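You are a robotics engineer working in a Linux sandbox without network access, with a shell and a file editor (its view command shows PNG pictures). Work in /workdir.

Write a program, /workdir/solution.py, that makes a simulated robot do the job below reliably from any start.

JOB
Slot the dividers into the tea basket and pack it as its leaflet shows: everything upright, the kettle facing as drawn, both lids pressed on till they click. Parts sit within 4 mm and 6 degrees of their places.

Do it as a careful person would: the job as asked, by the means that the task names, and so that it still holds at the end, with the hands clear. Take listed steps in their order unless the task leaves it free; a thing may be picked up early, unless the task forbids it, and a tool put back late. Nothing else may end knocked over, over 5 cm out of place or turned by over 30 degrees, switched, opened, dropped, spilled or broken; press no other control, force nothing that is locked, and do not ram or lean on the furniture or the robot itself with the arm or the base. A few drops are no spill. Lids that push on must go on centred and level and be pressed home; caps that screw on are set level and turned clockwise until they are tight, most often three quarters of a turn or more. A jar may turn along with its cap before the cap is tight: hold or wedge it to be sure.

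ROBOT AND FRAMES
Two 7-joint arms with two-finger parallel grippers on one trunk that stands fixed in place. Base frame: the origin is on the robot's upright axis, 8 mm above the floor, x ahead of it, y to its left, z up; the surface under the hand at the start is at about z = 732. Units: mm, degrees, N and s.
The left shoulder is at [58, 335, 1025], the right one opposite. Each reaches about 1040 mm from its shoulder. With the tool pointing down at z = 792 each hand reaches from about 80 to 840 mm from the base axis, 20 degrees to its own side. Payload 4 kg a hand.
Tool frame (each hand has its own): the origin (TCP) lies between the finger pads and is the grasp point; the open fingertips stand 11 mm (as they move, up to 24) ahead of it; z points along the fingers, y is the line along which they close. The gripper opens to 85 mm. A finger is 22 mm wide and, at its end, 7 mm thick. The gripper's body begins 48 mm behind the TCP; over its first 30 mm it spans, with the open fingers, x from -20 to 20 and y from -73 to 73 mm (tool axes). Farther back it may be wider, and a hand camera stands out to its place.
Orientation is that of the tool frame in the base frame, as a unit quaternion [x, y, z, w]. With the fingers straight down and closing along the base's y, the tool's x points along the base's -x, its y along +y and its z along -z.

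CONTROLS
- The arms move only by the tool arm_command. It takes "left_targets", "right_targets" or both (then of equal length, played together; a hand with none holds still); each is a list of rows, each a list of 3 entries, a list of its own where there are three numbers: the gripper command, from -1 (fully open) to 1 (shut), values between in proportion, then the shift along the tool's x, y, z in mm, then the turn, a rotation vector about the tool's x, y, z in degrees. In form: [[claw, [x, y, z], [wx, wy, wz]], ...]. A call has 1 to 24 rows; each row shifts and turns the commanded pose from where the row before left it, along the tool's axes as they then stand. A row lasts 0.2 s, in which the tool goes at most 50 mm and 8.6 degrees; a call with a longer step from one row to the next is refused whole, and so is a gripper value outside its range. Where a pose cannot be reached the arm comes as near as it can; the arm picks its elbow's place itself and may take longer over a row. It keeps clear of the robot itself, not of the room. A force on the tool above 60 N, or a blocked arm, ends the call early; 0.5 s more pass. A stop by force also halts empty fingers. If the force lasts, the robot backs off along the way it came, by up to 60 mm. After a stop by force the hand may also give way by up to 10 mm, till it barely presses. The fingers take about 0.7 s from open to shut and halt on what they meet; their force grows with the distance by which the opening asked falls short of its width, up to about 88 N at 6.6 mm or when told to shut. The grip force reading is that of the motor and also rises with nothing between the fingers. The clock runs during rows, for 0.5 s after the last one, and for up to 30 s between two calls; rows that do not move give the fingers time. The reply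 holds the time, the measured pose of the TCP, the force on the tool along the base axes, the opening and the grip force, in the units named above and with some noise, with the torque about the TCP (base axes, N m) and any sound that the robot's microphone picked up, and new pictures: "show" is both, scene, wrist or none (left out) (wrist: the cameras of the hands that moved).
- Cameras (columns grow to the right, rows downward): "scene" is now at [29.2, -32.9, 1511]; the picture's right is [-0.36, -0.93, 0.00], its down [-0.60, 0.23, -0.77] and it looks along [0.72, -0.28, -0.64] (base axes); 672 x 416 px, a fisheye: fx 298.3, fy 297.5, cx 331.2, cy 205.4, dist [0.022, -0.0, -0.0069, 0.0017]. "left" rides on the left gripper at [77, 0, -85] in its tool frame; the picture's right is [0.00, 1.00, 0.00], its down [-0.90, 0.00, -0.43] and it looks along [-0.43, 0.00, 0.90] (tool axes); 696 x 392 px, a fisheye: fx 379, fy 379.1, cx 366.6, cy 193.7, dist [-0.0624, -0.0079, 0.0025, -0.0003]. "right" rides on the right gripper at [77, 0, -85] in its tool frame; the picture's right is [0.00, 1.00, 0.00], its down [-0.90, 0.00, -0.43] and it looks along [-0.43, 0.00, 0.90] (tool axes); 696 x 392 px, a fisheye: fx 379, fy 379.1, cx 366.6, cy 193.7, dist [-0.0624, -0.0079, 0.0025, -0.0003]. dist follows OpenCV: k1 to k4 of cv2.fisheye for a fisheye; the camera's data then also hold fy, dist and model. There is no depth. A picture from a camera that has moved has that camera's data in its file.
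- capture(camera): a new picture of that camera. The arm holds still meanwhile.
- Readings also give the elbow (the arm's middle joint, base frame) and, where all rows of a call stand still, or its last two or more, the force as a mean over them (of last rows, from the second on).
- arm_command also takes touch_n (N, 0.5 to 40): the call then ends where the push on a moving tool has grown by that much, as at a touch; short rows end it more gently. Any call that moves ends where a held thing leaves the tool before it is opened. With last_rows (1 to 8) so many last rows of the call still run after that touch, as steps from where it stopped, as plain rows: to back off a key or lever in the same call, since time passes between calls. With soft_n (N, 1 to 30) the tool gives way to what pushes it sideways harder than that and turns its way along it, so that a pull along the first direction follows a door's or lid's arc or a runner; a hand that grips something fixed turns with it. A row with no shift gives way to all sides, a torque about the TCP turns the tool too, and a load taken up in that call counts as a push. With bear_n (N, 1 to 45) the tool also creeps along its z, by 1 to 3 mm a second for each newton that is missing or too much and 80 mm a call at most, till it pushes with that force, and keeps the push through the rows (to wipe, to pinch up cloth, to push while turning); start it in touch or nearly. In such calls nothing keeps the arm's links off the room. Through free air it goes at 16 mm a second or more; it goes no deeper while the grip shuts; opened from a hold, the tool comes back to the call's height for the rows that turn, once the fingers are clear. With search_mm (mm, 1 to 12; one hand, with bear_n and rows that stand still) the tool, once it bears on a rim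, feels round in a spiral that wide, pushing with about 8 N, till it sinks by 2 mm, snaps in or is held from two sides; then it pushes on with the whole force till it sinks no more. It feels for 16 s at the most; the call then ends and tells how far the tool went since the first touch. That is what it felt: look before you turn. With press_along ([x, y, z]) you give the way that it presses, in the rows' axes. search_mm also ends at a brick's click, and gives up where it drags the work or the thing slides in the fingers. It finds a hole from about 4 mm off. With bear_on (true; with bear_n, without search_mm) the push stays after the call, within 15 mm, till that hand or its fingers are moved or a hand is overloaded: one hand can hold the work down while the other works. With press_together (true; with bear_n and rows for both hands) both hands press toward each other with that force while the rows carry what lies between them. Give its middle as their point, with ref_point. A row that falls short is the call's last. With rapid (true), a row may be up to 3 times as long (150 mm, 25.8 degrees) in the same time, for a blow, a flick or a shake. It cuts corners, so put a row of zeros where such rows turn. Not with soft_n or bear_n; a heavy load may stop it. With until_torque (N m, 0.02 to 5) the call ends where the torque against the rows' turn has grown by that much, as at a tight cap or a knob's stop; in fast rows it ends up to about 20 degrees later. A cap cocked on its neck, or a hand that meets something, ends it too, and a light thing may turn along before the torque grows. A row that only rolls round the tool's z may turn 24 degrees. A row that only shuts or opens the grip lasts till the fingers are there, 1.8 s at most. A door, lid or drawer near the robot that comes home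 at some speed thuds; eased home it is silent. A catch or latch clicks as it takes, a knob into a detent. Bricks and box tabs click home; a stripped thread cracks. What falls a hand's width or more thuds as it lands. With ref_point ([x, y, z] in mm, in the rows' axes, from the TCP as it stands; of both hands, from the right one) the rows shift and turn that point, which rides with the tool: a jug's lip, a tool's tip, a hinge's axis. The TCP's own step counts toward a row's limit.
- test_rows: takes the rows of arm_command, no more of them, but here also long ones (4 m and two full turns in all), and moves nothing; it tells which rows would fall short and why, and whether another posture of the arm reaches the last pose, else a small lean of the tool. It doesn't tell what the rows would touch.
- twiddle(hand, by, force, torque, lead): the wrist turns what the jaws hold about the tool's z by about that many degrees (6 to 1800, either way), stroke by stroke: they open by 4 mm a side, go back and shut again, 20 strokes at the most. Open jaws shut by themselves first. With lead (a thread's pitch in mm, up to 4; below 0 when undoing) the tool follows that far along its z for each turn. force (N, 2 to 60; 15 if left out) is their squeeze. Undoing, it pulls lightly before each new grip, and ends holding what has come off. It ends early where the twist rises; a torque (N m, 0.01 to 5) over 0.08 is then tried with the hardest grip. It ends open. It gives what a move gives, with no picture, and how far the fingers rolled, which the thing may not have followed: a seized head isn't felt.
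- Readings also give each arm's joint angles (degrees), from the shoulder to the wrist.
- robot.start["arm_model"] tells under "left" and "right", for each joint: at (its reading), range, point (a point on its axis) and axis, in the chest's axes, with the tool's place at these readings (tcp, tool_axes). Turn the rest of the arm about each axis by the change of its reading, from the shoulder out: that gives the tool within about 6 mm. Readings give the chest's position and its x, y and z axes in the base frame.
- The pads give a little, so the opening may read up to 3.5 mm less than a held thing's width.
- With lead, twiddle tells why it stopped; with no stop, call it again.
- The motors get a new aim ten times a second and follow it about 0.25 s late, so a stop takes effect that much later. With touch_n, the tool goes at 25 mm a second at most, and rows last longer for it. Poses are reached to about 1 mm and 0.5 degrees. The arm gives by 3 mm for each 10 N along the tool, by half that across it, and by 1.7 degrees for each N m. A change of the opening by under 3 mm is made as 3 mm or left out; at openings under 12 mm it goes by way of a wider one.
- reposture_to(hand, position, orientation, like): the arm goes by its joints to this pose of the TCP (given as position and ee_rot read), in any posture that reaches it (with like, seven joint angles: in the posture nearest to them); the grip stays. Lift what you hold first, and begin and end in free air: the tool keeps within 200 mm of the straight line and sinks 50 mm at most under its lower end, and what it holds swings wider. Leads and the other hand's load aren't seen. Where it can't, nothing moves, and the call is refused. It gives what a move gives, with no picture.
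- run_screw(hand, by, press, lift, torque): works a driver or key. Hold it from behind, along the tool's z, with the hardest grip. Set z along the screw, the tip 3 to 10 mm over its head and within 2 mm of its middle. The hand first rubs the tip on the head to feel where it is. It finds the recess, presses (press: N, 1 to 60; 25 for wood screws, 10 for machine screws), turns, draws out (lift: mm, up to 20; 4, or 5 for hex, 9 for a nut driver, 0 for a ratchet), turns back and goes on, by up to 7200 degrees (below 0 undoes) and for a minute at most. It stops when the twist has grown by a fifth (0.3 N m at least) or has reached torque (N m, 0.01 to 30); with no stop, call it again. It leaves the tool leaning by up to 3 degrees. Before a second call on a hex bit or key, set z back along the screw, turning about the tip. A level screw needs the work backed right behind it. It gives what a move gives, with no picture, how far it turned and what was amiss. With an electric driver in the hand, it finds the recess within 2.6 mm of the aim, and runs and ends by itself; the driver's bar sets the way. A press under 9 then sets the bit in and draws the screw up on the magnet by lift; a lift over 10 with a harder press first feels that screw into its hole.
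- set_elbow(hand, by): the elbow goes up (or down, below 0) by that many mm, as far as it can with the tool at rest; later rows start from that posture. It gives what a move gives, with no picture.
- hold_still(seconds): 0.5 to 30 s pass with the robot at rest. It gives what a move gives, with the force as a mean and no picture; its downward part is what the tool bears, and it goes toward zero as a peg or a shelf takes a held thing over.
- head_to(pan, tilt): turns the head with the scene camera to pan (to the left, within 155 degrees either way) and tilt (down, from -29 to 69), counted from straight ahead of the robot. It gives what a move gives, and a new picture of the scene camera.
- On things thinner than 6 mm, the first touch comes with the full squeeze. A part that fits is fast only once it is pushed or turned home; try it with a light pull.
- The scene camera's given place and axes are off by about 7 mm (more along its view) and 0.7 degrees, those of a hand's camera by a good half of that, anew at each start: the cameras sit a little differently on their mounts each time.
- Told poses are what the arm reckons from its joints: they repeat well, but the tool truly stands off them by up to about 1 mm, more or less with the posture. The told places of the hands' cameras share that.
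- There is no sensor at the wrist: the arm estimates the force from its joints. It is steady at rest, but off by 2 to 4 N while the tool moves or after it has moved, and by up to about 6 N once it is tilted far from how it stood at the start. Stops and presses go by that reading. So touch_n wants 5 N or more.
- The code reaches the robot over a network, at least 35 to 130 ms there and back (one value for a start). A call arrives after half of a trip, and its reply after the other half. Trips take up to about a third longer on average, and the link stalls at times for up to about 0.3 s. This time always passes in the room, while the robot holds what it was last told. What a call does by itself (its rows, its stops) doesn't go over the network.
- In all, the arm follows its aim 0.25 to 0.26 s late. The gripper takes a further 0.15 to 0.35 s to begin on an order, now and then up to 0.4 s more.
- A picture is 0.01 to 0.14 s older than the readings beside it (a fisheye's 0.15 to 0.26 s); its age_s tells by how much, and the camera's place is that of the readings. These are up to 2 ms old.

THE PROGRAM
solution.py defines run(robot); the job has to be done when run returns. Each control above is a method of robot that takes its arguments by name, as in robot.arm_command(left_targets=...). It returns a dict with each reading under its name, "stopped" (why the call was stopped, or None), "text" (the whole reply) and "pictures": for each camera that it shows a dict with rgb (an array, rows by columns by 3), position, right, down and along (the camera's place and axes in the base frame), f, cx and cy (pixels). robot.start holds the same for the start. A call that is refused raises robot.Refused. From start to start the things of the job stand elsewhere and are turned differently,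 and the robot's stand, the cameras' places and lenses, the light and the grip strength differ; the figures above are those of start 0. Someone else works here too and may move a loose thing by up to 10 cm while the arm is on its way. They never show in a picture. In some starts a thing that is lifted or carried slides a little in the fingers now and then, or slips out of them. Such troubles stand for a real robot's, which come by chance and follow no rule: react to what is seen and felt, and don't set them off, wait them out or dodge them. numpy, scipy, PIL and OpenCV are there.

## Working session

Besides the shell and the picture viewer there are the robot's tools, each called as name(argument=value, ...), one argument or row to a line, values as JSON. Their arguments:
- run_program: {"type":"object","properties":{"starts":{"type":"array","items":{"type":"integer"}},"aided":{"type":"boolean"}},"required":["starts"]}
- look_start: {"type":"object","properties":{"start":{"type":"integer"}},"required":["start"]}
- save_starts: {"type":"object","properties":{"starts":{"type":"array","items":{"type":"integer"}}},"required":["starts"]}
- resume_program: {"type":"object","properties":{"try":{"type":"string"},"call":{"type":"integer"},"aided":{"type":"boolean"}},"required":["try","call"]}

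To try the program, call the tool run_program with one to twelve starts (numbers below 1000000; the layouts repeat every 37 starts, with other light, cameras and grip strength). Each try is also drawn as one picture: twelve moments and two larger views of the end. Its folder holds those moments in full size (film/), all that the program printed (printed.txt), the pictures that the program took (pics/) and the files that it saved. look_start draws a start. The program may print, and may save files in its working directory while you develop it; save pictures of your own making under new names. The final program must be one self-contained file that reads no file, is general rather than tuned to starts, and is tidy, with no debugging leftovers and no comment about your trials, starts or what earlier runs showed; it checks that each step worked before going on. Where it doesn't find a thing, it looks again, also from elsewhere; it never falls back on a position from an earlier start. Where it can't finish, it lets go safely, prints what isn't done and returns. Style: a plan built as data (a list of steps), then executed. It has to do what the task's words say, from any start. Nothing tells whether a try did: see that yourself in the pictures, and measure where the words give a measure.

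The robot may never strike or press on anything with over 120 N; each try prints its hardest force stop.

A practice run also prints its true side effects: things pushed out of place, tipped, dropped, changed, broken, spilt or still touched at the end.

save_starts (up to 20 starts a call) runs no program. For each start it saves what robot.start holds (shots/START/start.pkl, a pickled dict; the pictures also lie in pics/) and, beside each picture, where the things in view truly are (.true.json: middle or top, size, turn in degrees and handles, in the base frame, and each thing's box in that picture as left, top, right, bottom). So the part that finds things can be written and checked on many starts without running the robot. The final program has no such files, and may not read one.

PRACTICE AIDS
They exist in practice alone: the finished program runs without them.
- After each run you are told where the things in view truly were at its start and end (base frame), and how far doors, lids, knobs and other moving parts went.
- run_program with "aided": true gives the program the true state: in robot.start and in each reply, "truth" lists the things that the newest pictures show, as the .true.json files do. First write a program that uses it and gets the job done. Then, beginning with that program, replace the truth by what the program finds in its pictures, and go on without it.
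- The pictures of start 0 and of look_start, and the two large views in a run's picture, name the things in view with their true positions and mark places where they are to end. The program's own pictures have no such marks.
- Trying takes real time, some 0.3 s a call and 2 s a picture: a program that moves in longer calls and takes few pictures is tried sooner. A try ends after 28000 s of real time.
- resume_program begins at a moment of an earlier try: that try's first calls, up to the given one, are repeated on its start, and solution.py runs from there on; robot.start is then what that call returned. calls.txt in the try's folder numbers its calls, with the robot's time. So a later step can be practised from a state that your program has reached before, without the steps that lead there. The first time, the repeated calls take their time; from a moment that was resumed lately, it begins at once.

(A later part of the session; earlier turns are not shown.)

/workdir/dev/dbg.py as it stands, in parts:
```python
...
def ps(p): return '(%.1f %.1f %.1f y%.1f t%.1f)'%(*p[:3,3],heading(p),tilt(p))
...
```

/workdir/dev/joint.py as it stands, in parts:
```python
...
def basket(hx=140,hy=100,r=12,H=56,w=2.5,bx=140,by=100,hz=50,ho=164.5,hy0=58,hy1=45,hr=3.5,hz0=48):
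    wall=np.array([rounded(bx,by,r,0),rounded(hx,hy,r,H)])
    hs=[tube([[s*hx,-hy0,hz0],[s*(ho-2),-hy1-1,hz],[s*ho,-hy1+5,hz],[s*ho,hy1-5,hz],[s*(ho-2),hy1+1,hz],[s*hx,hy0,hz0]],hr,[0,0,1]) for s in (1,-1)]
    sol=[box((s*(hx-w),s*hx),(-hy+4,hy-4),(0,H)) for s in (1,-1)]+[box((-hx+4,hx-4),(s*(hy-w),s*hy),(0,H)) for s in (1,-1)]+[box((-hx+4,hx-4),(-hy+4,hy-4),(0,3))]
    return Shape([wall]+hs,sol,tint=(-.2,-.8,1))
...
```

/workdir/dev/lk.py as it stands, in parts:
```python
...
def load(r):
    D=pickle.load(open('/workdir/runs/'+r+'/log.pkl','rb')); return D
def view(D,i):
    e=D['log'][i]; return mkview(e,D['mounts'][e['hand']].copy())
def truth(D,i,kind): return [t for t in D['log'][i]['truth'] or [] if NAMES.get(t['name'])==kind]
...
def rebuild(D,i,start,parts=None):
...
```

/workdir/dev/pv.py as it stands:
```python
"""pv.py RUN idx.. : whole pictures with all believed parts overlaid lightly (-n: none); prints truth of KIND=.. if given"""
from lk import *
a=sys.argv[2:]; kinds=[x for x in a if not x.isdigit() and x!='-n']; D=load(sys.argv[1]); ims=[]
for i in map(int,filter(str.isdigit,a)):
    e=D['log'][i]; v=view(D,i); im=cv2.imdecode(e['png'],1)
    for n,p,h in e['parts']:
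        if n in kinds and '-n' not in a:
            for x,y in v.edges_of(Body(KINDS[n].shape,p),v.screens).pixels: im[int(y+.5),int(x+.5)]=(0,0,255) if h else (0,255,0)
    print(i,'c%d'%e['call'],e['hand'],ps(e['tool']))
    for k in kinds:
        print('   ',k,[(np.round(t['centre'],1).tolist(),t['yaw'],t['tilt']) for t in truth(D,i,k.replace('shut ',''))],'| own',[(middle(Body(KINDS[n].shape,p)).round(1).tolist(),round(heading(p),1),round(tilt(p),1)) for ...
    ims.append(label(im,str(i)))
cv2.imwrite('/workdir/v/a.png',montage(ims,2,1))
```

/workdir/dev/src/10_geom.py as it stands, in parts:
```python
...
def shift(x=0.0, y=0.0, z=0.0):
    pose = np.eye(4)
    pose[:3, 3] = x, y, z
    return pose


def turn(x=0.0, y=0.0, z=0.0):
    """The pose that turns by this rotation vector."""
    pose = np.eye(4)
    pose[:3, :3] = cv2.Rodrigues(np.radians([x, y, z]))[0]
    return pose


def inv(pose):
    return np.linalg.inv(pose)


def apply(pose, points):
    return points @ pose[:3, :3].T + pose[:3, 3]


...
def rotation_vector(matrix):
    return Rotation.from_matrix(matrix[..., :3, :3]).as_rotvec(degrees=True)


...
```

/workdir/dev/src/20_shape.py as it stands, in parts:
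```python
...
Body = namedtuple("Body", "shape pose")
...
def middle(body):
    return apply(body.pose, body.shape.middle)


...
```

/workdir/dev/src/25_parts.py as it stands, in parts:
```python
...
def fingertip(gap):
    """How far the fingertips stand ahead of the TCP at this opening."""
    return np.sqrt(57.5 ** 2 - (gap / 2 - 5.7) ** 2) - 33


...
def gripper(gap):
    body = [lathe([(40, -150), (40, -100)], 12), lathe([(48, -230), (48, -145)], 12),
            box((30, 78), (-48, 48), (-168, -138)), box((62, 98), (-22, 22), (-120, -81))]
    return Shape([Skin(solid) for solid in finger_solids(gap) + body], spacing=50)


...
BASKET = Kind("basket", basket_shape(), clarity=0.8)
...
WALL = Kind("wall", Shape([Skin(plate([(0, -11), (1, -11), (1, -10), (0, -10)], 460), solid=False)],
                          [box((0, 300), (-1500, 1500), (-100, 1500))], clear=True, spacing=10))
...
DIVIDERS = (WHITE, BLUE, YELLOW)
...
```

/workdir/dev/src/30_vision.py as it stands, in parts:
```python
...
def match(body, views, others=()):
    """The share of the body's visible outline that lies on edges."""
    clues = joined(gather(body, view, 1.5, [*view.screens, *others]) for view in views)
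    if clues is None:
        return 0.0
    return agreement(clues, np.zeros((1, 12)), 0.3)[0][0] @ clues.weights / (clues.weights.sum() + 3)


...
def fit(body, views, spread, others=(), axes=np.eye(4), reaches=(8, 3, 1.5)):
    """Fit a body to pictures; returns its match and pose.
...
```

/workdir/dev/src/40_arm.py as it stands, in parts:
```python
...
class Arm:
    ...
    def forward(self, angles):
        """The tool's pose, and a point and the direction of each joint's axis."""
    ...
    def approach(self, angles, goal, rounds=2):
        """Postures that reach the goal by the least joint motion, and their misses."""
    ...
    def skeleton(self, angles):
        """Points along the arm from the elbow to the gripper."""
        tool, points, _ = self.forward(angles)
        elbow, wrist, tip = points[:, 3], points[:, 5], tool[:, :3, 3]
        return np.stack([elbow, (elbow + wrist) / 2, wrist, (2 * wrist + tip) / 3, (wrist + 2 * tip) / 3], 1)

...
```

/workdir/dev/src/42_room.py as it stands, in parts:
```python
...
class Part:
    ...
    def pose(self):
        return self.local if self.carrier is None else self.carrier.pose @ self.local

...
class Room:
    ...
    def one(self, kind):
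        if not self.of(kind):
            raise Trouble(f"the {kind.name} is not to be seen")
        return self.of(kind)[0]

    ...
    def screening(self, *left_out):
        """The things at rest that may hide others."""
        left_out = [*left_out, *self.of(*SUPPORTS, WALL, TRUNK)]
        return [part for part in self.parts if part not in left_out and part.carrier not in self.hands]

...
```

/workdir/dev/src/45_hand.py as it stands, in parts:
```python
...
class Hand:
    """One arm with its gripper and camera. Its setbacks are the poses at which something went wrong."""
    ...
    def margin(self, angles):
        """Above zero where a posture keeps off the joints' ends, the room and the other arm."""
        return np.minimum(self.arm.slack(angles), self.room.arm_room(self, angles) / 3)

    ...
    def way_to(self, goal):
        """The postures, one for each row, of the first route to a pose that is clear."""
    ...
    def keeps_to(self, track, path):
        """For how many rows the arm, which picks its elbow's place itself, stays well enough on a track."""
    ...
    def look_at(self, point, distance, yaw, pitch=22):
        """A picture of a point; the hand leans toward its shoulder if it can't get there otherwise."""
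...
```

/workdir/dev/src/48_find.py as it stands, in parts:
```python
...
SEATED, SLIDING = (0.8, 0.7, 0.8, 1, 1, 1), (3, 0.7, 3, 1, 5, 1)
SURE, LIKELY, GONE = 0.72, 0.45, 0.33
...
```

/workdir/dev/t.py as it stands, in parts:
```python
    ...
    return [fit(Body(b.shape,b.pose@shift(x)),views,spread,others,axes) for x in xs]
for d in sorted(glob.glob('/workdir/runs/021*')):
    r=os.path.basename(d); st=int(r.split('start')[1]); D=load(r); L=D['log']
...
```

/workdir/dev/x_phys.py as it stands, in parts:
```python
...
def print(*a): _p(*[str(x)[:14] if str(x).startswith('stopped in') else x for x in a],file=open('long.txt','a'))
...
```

View /workdir/v/a.png

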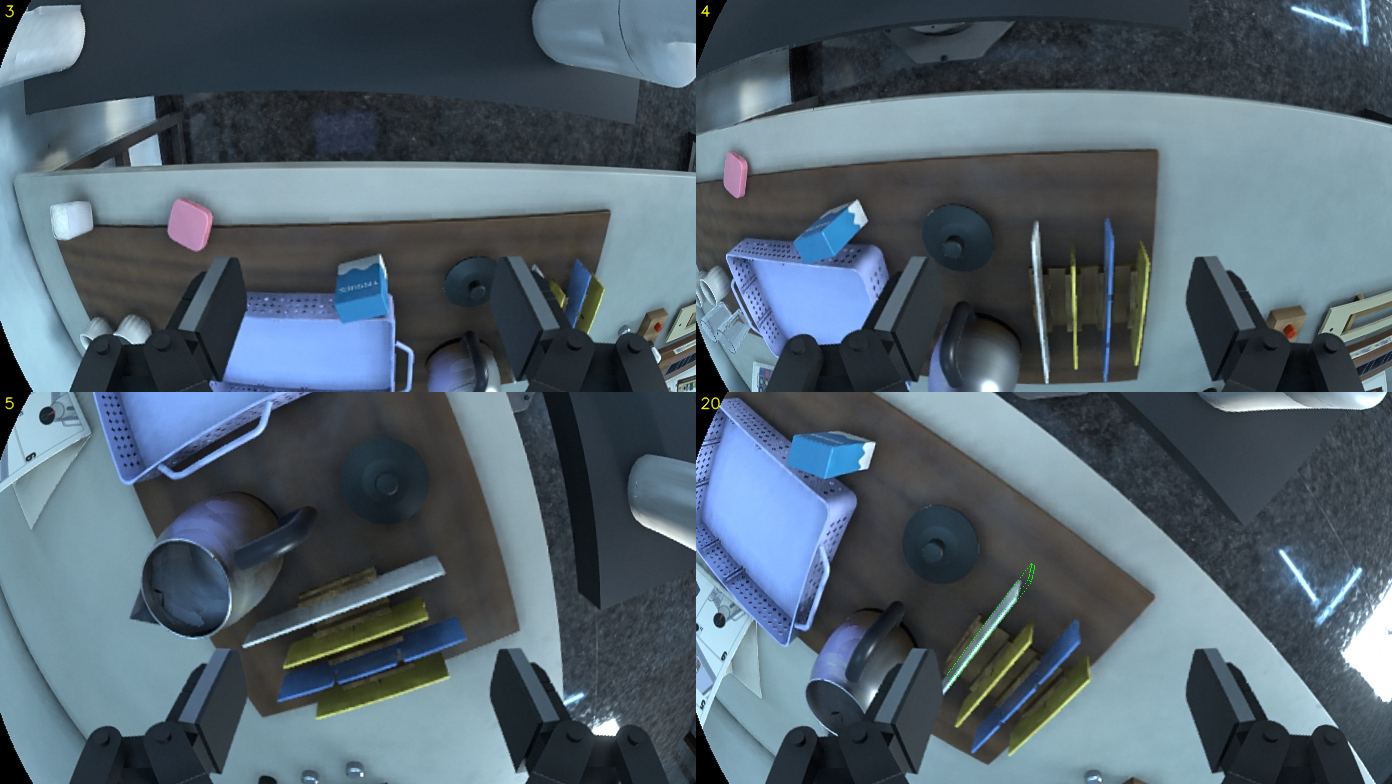

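```bash
cd /workdir/dev; cat > ev3.py <<'EOF'
from lk import *
import collections
R=collections.defaultdict(list); rng=np.random.default_rng(0)
for d in sorted(glob.glob('/workdir/runs/021*')):
    r=os.path.basename(d); st=int(r.split('start')[1]); D=load(r); L=D['log']
    if st==49: continue
    for i in range(1,len(L)-1):
        H=lambda j:any(h for n,p,h in L[j]['parts'])
        if not(H(i) and not H(i-1) and L[i+1]['hand']!=L[i]['hand']): continue
        room,h=rebuild(D,i,st,L[i+1]['parts']); ld=h.load; own,aside=view(D,i),view(D,i+1); basket=room.one(BASKET)
        aside.screens.append(Body(gripper(round(h.gap)),h.pose))
        s,p=fit(basket,[aside],(2,2,2,0,0,0),[ld,*room.screening(basket)],reaches=(4,1.5)); reg=(p-basket.pose)[:3,3]
        if s>LIKELY: aside.told=basket.pose@inv(p)@aside.told
        V=[aside] if ld.kind in DIVIDERS else [aside,own]; O=room.screening()
        T=truth(D,i,ld.kind.name)
        if not T: continue
        t=min(T,key=lambda t:np.linalg.norm(t['centre']-middle(ld))); A=h.pose[:3,:3]
        def rep(q): return np.r_[((middle(Body(ld.shape,q))-t['centre'])@A)[[0,2]],(rotation_vector(q@inv(ld.pose))@A)[1]]
        s1,q1=fit(ld,V,SLIDING,O,h.pose); s0,q0=fit(ld,V,SEATED,O,h.pose,(2,1.5)); m=match(ld,V,O)
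        a=rng.choice([-6,6]); pad=h.pose@shift(z=fingertip(h.gap)-10); b=Body(ld.shape,pad@turn(y=a)@inv(pad)@ld.pose)
        s3,q3=fit(b,V,SLIDING,O,h.pose); s2,q2=fit(b,V,SEATED,O,h.pose,(2,1.5))
        R[ld.kind.name].append(np.r_[st,i,t['tilt'],s,m,s0,s1,rep(ld.pose)[:2],rep(q1),match(b,V,O),s2,s3,rep(q3)])
pickle.dump(dict(R),open('ev3.pkl','wb'))
for k,v in R.items():
    v=np.array(v); print(k,len(v),'basket m min %.2f'%v[:,3].min(),'prior err rms',np.sqrt((v[:,7:9]**2).mean(0)).round(1),'fit err rms',np.sqrt((v[:,9:12]**2).mean(0)).round(1),'max',np.abs(v[:,9:12]).max(0).round(1),'| perturbed rms',np.sqrt((v[:,15:]**2).mean(0)).round(1),'acc %.2f'%np.mean(v[:,14]>1.2*v[:,13]+.1),'m',v[:,4:7].mean(0).round(2),v[:,12:15].mean(0).round(2))
    for w in v:
        if 2<w[2]<80 or abs(w[11])>3 or np.abs(w[7:11]).max()>2.6: print('    ',w[:3].astype(int),w[4:7].round(2),w[7:9].round(1),w[9:12].round(1))
EOF
OMP_NUM_THREADS=1 python ev3.py
```

```text
white divider 9 basket m min 0.53 prior err rms [0.7 0.8] fit err rms [0.8 0.5 0.3] max [1.8 0.9 0.7] | perturbed rms [0.8 0.6 0.3] acc 1.00 m [0.36 0.39 0.39] [0.09 0.14 0.39]
blue divider 9 basket m min 0.51 prior err rms [0.6 0.7] fit err rms [0.7 0.9 0.3] max [1.2 1.6 0.8] | perturbed rms [0.7 0.7 0.2] acc 1.00 m [0.4  0.44 0.45] [0.13 0.18 0.45]
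yellow divider 19 basket m min 0.48 prior err rms [0.7 0.7] fit err rms [0.8 1.2 0.8] max [1.7 3.4 1.9] | perturbed rms [1.3 1.3 0.9] acc 0.53 m [0.4  0.46 0.47] [0.19 0.29 0.47]
     [56 37  3] [0.27 0.46 0.48] [-0.1 -2. ] [-0.7 -0.2  1.9]
     [70 43  0] [0.14 0.43 0.44] [ 0.8 -0.2] [ 0.  -3.4 -0.9]
cup 24 basket m min 0.43 prior err rms [0.7 1.6] fit err rms [0.7 0.9 1.6] max [1.7 2.3 5.8] | perturbed rms [0.6 0.9 1.8] acc 0.21 m [0.35 0.45 0.45] [0.16 0.37 0.46]
     [65 52 86] [0.25 0.45 0.45] [ 0.1 -2.8] [ 0.3 -1.9 -1.6]
     [65 58  2] [0.13 0.26 0.28] [ 1.5 -2.9] [-0.7 -0.1  0. ]
     [66 46  0] [0.16 0.49 0.5 ] [-0.4 -3.3] [ 0.2 -0.7  0.5]
     [69 72 91] [0.35 0.43 0.41] [0.5 1. ] [ 1.2 -0.9  3.6]
     [69 78  2] [0.19 0.21 0.24] [ 0.9 -1.9] [ 1.7 -2.3 -5.8]
sugar tub 9 basket m min 0.41 prior err rms [0.5 0.8] fit err rms [0.6 0.5 0.4] max [1.1 0.9 0.7] | perturbed rms [0.6 0.5 0.4] acc 0.56 m [0.47 0.62 0.62] [0.17 0.43 0.62]
pink lid 8 basket m min 0.44 prior err rms [0.4 0.7] fit err rms [0.6 0.7 1.1] max [1.  1.3 1.9] | perturbed rms [0.6 0.7 1.1] acc 0.38 m [0.35 0.49 0.49] [0.21 0.38 0.49]
tissue pack 10 basket m min 0.42 prior err rms [0.9 0.8] fit err rms [2.  1.9 1.9] max [3.8 3.6 5.4] | perturbed rms [1.6 1.5 0.9] acc 0.90 m [0.43 0.61 0.61] [0.22 0.37 0.62]
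     [50 64  0] [0.25 0.5  0.49] [ 0.4 -0.1] [-3.8  3.6  5.4]
     [70 86 90] [0.23 0.71 0.71] [-1.2 -0.9] [-2.8  2.  -1.6]
     [70 92  0] [0.59 0.66 0.66] [-2.1  1.5] [-2.8  2.4 -0.7]
glass 16 basket m min 0.44 prior err rms [0.8 0.7] fit err rms [0.9 0.5 0.3] max [1.8 1.  0.6] | perturbed rms [0.9 0.5 0.3] acc 0.62 m [0.36 0.42 0.43] [0.18 0.26 0.43]
kettle 8 basket m min 0.47 prior err rms [1.  1.1] fit err rms [1.1 0.7 0.5] max [1.7 1.  1.1] | perturbed rms [1.1 0.7 0.5] acc 0.38 m [0.41 0.53 0.53] [0.12 0.36 0.53]
kettle lid 8 basket m min 0.48 prior err rms [0.8 0.9] fit err rms [0.6 0.6 3.2] max [0.8 1.1 6.5] | perturbed rms [0.7 0.9 2.6] acc 0.00 m [0.27 0.33 0.36] [0.17 0.3  0.36]
     [ 65 111   5] [0.16 0.24 0.33] [0.2 1.6] [-0.8 -0.  -5.4]
     [ 66 100   7] [0.18 0.26 0.38] [ 1.2 -0.9] [-0.4 -0.3 -6.5]
```

```bash
cd /workdir/dev; cat src/40_arm.py; sed -n 83,90p ../runs/021_start69/calls.txt;  grep -B6 -A8 '^c86 TROUBLE' ../runs/021_start69/long.txt | cut -c1-150; python pv.py 021_start69 11 12 13 16 wall | sed 's/np.float64//g' | cut -c1-200
```

```text
# ---------------------------------------------------------------- kinematics

class Arm:
    """One arm's kinematics, for batches of postures."""

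    def __init__(self, model, chest):
        self.zero = np.array(model["at"])
        self.limits = np.array(model["range"])
        self.axes = unit(np.array(model["axis"]) @ chest[:3, :3].T)
        self.points = apply(chest, np.array(model["point"]))
        tool = shift(*model["tcp"])
        tool[:3, :3] = Rotation.from_matrix(np.transpose(model["tool_axes"])).as_matrix()
        self.tool = chest @ tool
        self.cross = np.array([np.cross(np.eye(3), axis) for axis in self.axes])
        tool, points, axes = (a[0] for a in self.forward(np.zeros((1, 7))))
        self.signs = np.sign(axes[np.arange(7), [2, 1, 2, 1, 2, 1, 2]])
        self.upright = tool[:3, :3]
        self.shoulder = points[1]
        self.upper, self.fore, self.hand = np.diff([*points[1::2, 2], tool[2, 3]])

    def forward(self, angles):
        """The tool's pose, and a point and the direction of each joint's axis."""
        change = np.radians(angles - self.zero)[..., None, None]
        turns = np.eye(3) + np.sin(change) * self.cross + (1 - np.cos(change)) * (self.cross @ self.cross)
        pose = np.tile(np.eye(4), (len(angles), 1, 1))
        points, axes = np.empty((2, len(angles), 7, 3))
        for j, (point, axis) in enumerate(zip(self.points, self.axes)):
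            points[:, j] = pose[:, :3, :3] @ point + pose[:, :3, 3]
            axes[:, j] = pose[:, :3, :3] @ axis
            pose[:, :3, :3] = pose[:, :3, :3] @ turns[:, j]
            pose[:, :3, 3] = points[:, j] - pose[:, :3, :3] @ point
        return pose @ self.tool, points, axes

    def approach(self, angles, goal, rounds=2):
        """Postures that reach the goal by the least joint motion, and their misses."""
        for _ in range(rounds):
            tool, points, axes = self.forward(angles)
            error = np.hstack([(goal[:3, 3] - tool[:, :3, 3]) / 500,
                               np.radians(rotation_vector(goal @ inv(tool)))])
            jacobian = np.concatenate([np.cross(axes, tool[:, None, :3, 3] - points) / 500, axes], 2)
            gram = jacobian.transpose(0, 2, 1) @ jacobian + 1e-4 * np.eye(6)
            step = (jacobian @ np.linalg.solve(gram, error[..., None]))[..., 0]
            angles = angles + np.degrees(np.clip(step, -0.5, 0.5))
        return angles, 500 * np.linalg.norm(error, axis=1)

    def postures(self, goal, swivels=(0, -12, 12, -25, 25, -40, 40, -56, 56, -72, 72, -88, 88)):
        """Postures for a pose, with the elbow swung by these angles from its highest place."""
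        reach = goal[:3, 3] - self.hand * goal[:3, 2] - self.shoulder
        length = np.linalg.norm(reach)
        if not abs(self.upper - self.fore) < length < self.upper + self.fore:
            return np.empty((0, 7))
        along = reach / length
        side = unit(np.cross([0, 0, 1], along))
        swivel = np.radians(swivels)[:, None]
        out = np.cos(swivel) * np.cross(along, side) + np.sin(swivel) * side
        ahead = (self.upper ** 2 - self.fore ** 2 + length ** 2) / (2 * length)
        upper = unit(ahead * along + np.sqrt(self.upper ** 2 - ahead ** 2) * out)
        fore = unit(reach - self.upper * upper)
        hinge = np.cross(out, along)
        shoulder = euler(np.stack([np.cross(hinge, upper), hinge, upper], 2))
        backward = np.abs(shoulder[:, 2]) > 100
        shoulder[backward] = (shoulder[backward] * [1, -1, 1] + [0, 180, 0]) % 360 - 180
        elbow = np.degrees(np.arccos(np.sum(upper * fore, 1)))[:, None]
        wrist = euler(np.stack([np.cross(hinge, fore), hinge, fore], 1) @ goal[:3, :3] @ self.upright.T)
        angles, miss = self.approach(np.hstack([shoulder, elbow, wrist]) * self.signs, goal, 4)
        return angles[miss < 2]

    def track(self, stops):
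        """Postures on the straight way through the stops, with the tool at most half a row apart."""
        share = np.linspace(0, 1, 30)[:, None]
        dense = np.vstack([a + share * (b - a) for a, b in zip(stops, stops[1:])])
        tools = self.forward(dense)[0]
        steps = inv(tools[:-1]) @ tools[1:]
        rows = np.maximum(np.linalg.norm(steps[:, :3, 3], axis=1) / 42, np.linalg.norm(rotation_vector(steps), axis=1) / 7.5)
        rows = np.r_[0, np.cumsum(rows + 1e-9)]
        even = np.linspace(0, rows[-1], 2 * int(rows[-1]) + 3)
        return np.column_stack([np.interp(even, rows, joint) for joint in dense.T])

    def skeleton(self, angles):
        """Points along the arm from the elbow to the gripper."""
        tool, points, _ = self.forward(angles)
        elbow, wrist, tip = points[:, 3], points[:, 5], tool[:, :3, 3]
        return np.stack([elbow, (elbow + wrist) / 2, wrist, (2 * wrist + tip) / 3, (wrist + 2 * tip) / 3], 1)

    def slack(self, angles):
        """Degrees that remain before a joint enters its margin, or the elbow or the wrist comes too near straight."""
        margin = np.array([15, 10, 20, 4, 45, 4, 14])
        room = np.minimum(angles - self.limits[:, 0], self.limits[:, 1] - angles) - margin
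        return np.minimum(room.min(-1), angles[..., [3, 5]].min(-1) - 16)


def euler(matrices):
    """Z-Y-Z angles, the middle one positive."""
    m = matrices
    return np.degrees(np.stack([np.arctan2(m[:, 1, 2], m[:, 0, 2]), np.arccos(np.clip(m[:, 2, 2], -1, 1)),
                                np.arctan2(m[:, 2, 1], -m[:, 2, 0])], 1))


83 141.8 s arm_command
84 142.5 s arm_command
85 142.6 s capture
86 172.1 s arm_command
87 172.9 s arm_command
88 173.6 s arm_command
89 174.3 s arm_command
90 175.1 s arm_command
c76    seek pink lid 396 1.02 1.02 0.00 0.00
c85    seek pink lid 1 1.24
c85   add pink lid (326.7 -176.2 738.6 y-125.6 t13.0)
c85   examine pink lid 1.02 (326.3 -176.3 739.1 y-125.9 t12.4) True 16
c85    seek cup 1872 1.01 0.94 0.68 0.34
c86    ! stopped in row 11 (right hand): the arm was blocked (upper arm on something outside); the commanded pose is now the measured one None
c86 TROUBLE examine the right hand was stopped: stopped in row 11 (right hand): the arm was blocked (upper arm on something outside); the commanded po
c86 RECOVER
c92 EVERYWHERE ['cup']
c133    refit basket [17, 18, 19, 20] True m0.61 d0.5/0.1 
c133    refit glass [17, 18, 19, 20] True m0.61 d0.1/0.8 
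c133    refit kettle lid [17, 18, 19, 20] True m0.34 d0.4/0.0 
c133    refit glass [17, 18, 19, 20] True m0.54 d0.1/0.3 
c133    refit cup [17, 18, 19, 20] True m0.73 d0.1/0.1 
c133    refit sugar tub [17, 18, 19, 20] True m0.62 d0.4/0.1 
11 c70 right (500.3 -315.2 989.2 y167.8 t176.8)
    wall [] | own [([346.8, -743.4, 1442.4], (-103.3), (0.0))]
12 c73 right (482.7 -458.0 988.7 y147.6 t176.6)
    wall [] | own [([346.8, -743.4, 1442.4], (-103.3), (0.0))]
13 c76 right (424.1 -400.5 989.4 y87.9 t176.5)
    wall [] | own [([346.8, -743.4, 1442.4], (-103.3), (0.0))]
16 c85 right (338.8 -173.8 869.1 y10.1 t176.3)
    wall [] | own [([347.3, -752.0, 1442.1], (-103.1), (0.0))]
```

View /workdir/v/a.png

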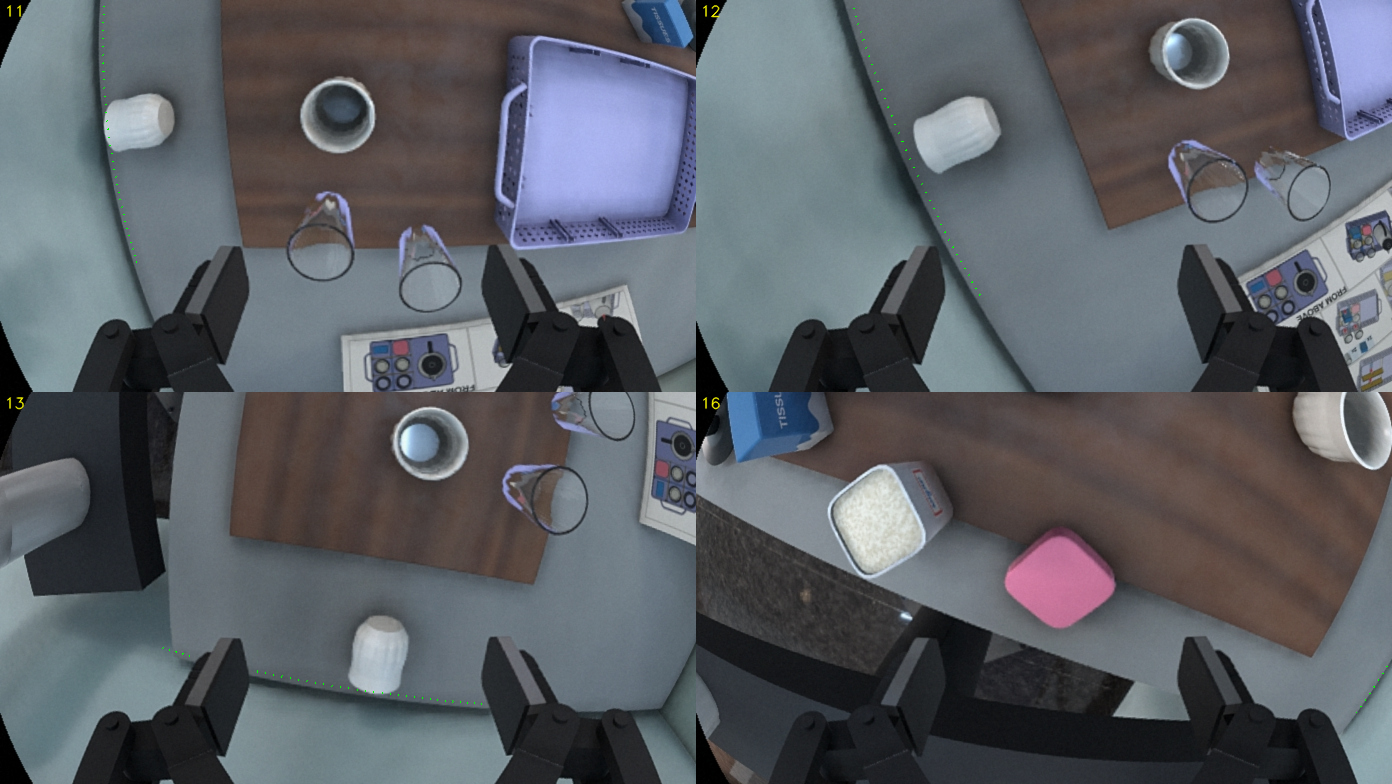

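```bash
cd /workdir/dev; cat > ../solution.py <<'EOF'
def run(robot):
    s=robot.start
    print({k:v for k,v in s.items() if k.startswith('right') or k=='stopped'})
EOF
cat > t.py <<'EOF'
from lk import *
D=load('021_start69'); room,h=rebuild(D,16,69)
def go(s,goal,precise=True):
    tr=s.way_to(goal); path=[*s.arm.forward(tr)[0][:-1],goal]; print(ps(goal),len(tr),'keeps',s.keeps_to(tr,path)); a=s.angles[None]
    W=inv(room.one(WALL).pose)
    for i,(p,t) in enumerate(zip(path,tr)):
        a,_=s.arm.approach(a,p,3); e=s.arm.skeleton(a)[0][0]
        if i<14: print(i+1,p[:3,3].round(),a[0].round(),'elbow',e.round(),'wall %.0f'%-apply(W,e)[0],'m %.1f plan %.1f'%(s.margin(a)[0],s.margin(t[None])[0]))
    raise SystemExit
Hand.go=go
h.look_at(np.array([433,-536,758.]),230,-10); h.look_at(np.array([433,-536,758.]),230,-90)
EOF
python t.py
```

```text
(433.0 -502.8 928.1 y90.0 t176.5) 11 keeps 11
1 [ 361. -195.  874.] [ 26.  16.   1. 125.   2.  36.  -9.] elbow [ 168. -283. 1429.] wall 266 m 15.8 plan 15.8
2 [ 380. -218.  879.] [ 20.  17.  -0. 123.   2.  38.   3.] elbow [ 177. -294. 1428.] wall 258 m 18.2 plan 18.1
3 [ 397. -244.  883.] [ 13.  18.  -1. 120.   2.  40.  16.] elbow [ 185. -306. 1426.] wall 248 m 20.5 plan 20.5
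4 [ 412. -273.  888.] [  7.  18.  -3. 118.   2.  42.  28.] elbow [ 191. -319. 1425.] wall 237 m 22.9 plan 22.8
5 [ 424. -302.  894.] [  1.  19.  -4. 116.   2.  44.  41.] elbow [ 196. -333. 1423.] wall 224 m 25.3 plan 25.1
6 [ 433. -334.  899.] [ -5.  20.  -5. 113.   1.  47.  53.] elbow [ 199. -348. 1422.] wall 210 m 27.6 plan 27.5
7 [ 440. -366.  904.] [-11.  20.  -6. 111.   1.  49.  66.] elbow [ 201. -363. 1420.] wall 196 m 30.0 plan 29.8
8 [ 443. -400.  910.] [-17.  21.  -7. 109.   1.  51.  78.] elbow [ 201. -379. 1418.] wall 180 m 30.0 plan 32.1
9 [ 443. -434.  916.] [-23.  22.  -8. 106.   1.  53.  90.] elbow [ 199. -396. 1417.] wall 164 m 24.6 plan 30.5
10 [ 440. -468.  922.] [-29.  22.  -9. 104.   1.  55. 102.] elbow [ 195. -412. 1415.] wall 147 m 19.0 plan 21.4
11 [ 433. -503.  928.] [-35.  23. -11. 102.   1.  57. 115.] elbow [ 190. -428. 1413.] wall 130 m 8.5 plan 8.5
```

resume_program(
  try="021_start69",
  call=86,
)

```text
start 69: the program ran to its end; ended at 172 s after 0 calls; force stops 0; side effects: none; picture: runs/022_start69/film.png
truly, at the start (base frame, mm): purple tea basket middle [566.0, -45.0, 770.0], turned -102.0 degrees; short yellow divider middle [622.0, 381.0, 770.0], turned -12.0 degrees; notched blue divider middle [615.0, 348.0, 770.0], turned -12.0 degrees; short yellow divider middle [608.0, 314.0, 770.0], turned -12.0 degrees; plain white divider middle [600.0, 281.0, 770.0], turned -12.0 degrees; small travel kettle middle [641.0, 188.0, 803.0], turned -102.0 degrees; small tea glass middle [633.0, -287.0, 784.0], turned -78.0 degrees; small fluted cup middle [476.0, -331.0, 775.0], turned -9.0 degrees; small tea glass middle [577.0, -371.0, 784.0], turned 108.0 degrees; small fluted cup middle [433.0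, -536.0, 758.0], turned 170.0 degrees; square sugar tub middle [362.0, -77.0, 772.0], turned 35.0 degrees; blue tissue pack middle [424.0, 17.0, 782.0], turned 28.0 degrees; black kettle lid middle [426.0, 143.0, 758.0], turned -100.0 degrees; pink tub lid middle [325.0, -176.0, 745.0], turned -37.0 degrees; tea basket leaflet middle [870.0, -205.0, 865.0], turned -96.0 degrees; wooden packing board middle [535.0, -23.0, 737.0], turned -102.0 degrees
truly, at the end (base frame, mm): purple tea basket middle [566.0, -45.0, 770.0], turned -102.0 degrees; short yellow divider middle [622.0, 381.0, 770.0], turned -12.0 degrees; notched blue divider middle [615.0, 348.0, 770.0], turned -12.0 degrees; short yellow divider middle [608.0, 314.0, 770.0], turned -12.0 degrees; plain white divider middle [600.0, 281.0, 770.0], turned -12.0 degrees; small travel kettle middle [641.0, 188.0, 803.0], turned -102.0 degrees; small tea glass middle [633.0, -287.0, 784.0], turned -78.0 degrees; small fluted cup middle [476.0, -331.0, 775.0], turned -9.0 degrees; small tea glass middle [577.0, -371.0, 784.0], turned 108.0 degrees; small fluted cup middle [433.0, -536.0, 758.0], turned 170.0 degrees; square sugar tub middle [362.0, -77.0, 772.0], turned 35.0 degrees; blue tissue pack middle [424.0, 17.0, 782.0], turned 28.0 degrees; black kettle lid middle [426.0, 143.0, 758.0], turned -100.0 degrees; pink tub lid middle [325.0, -176.0, 745.0], turned -37.0 degrees; divider stand middle [611.0, 331.0, 751.0], turned -102.0 degrees
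{'stopped': 'stopped in row 11 (right hand): the arm was blocked (upper arm on something outside); the commanded pose is now the measured one', 'right_position': [439.3, -464.6, 923.4], 'right_ee_rot': [0.754, 0.657, 0.011, -0.018], 'right_wrist_force': [1.1, -0.1, -0.1], 'right_torque': [0.06, 0.18, -0.06], 'right_finger_gap': 85.3, 'right_finger_force': 0.0, 'right_joint angles': [-53.5, 29.1, -46.6, 103.1, 21.7, 58.9, 81.0], 'right_elbow': [172.9, -496.0, 1395.0], "right joints allow a turn about the tool's z of": [350.0, -140.0]}
```

```bash
cd /workdir; ls dev dev/src; wc -l dev/src/*; cat dev/build.sh
```

```text
dev:
all.sh
all1.txt
build.sh
bundle.pkl
bundle.py
cal7.pkl
chk.py
dbg.py
e1.py
e2.py
ev.py
ev2.py
ev3.pkl
ev3.py
joint.py
kin0.py
kin1.py
lib0.py
lk.py
m.py
mont.py
o1.txt
o2.txt
old
pv.py
rect.py
sim.py
sl.py
src
sub.py
summ.py
summ.txt
t.py
t1.py
t10.py
t11.py
t12.py
t2.py
t3.py
t4.py
t5.py
t6.py
t7.py
t8.py
t9.py
t_arm.py
t_cal.py
t_cal2.py
t_rect.py
t_shapes.py
trk.py
x_e1.py
x_geo.py
x_grip.py
x_log.py
x_phys.py
x_run.py
x_survey.py

dev/src:
00_head.py
10_geom.py
20_shape.py
25_parts.py
30_vision.py
40_arm.py
42_room.py
45_hand.py
48_find.py
50_survey.py
60_choose.py
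70_pack.py
   26 dev/src/00_head.py
   67 dev/src/10_geom.py
  162 dev/src/20_shape.py
  229 dev/src/25_parts.py
  266 dev/src/30_vision.py
   98 dev/src/40_arm.py
   95 dev/src/42_room.py
  270 dev/src/45_hand.py
  133 dev/src/48_find.py
  188 dev/src/50_survey.py
   99 dev/src/60_choose.py
  268 dev/src/70_pack.py
 1901 total
#!/bin/bash
cd /workdir/dev; cat src/*.py "$@" > ../solution.py; python -m py_compile ../solution.py && wc -l ../solution.py
```

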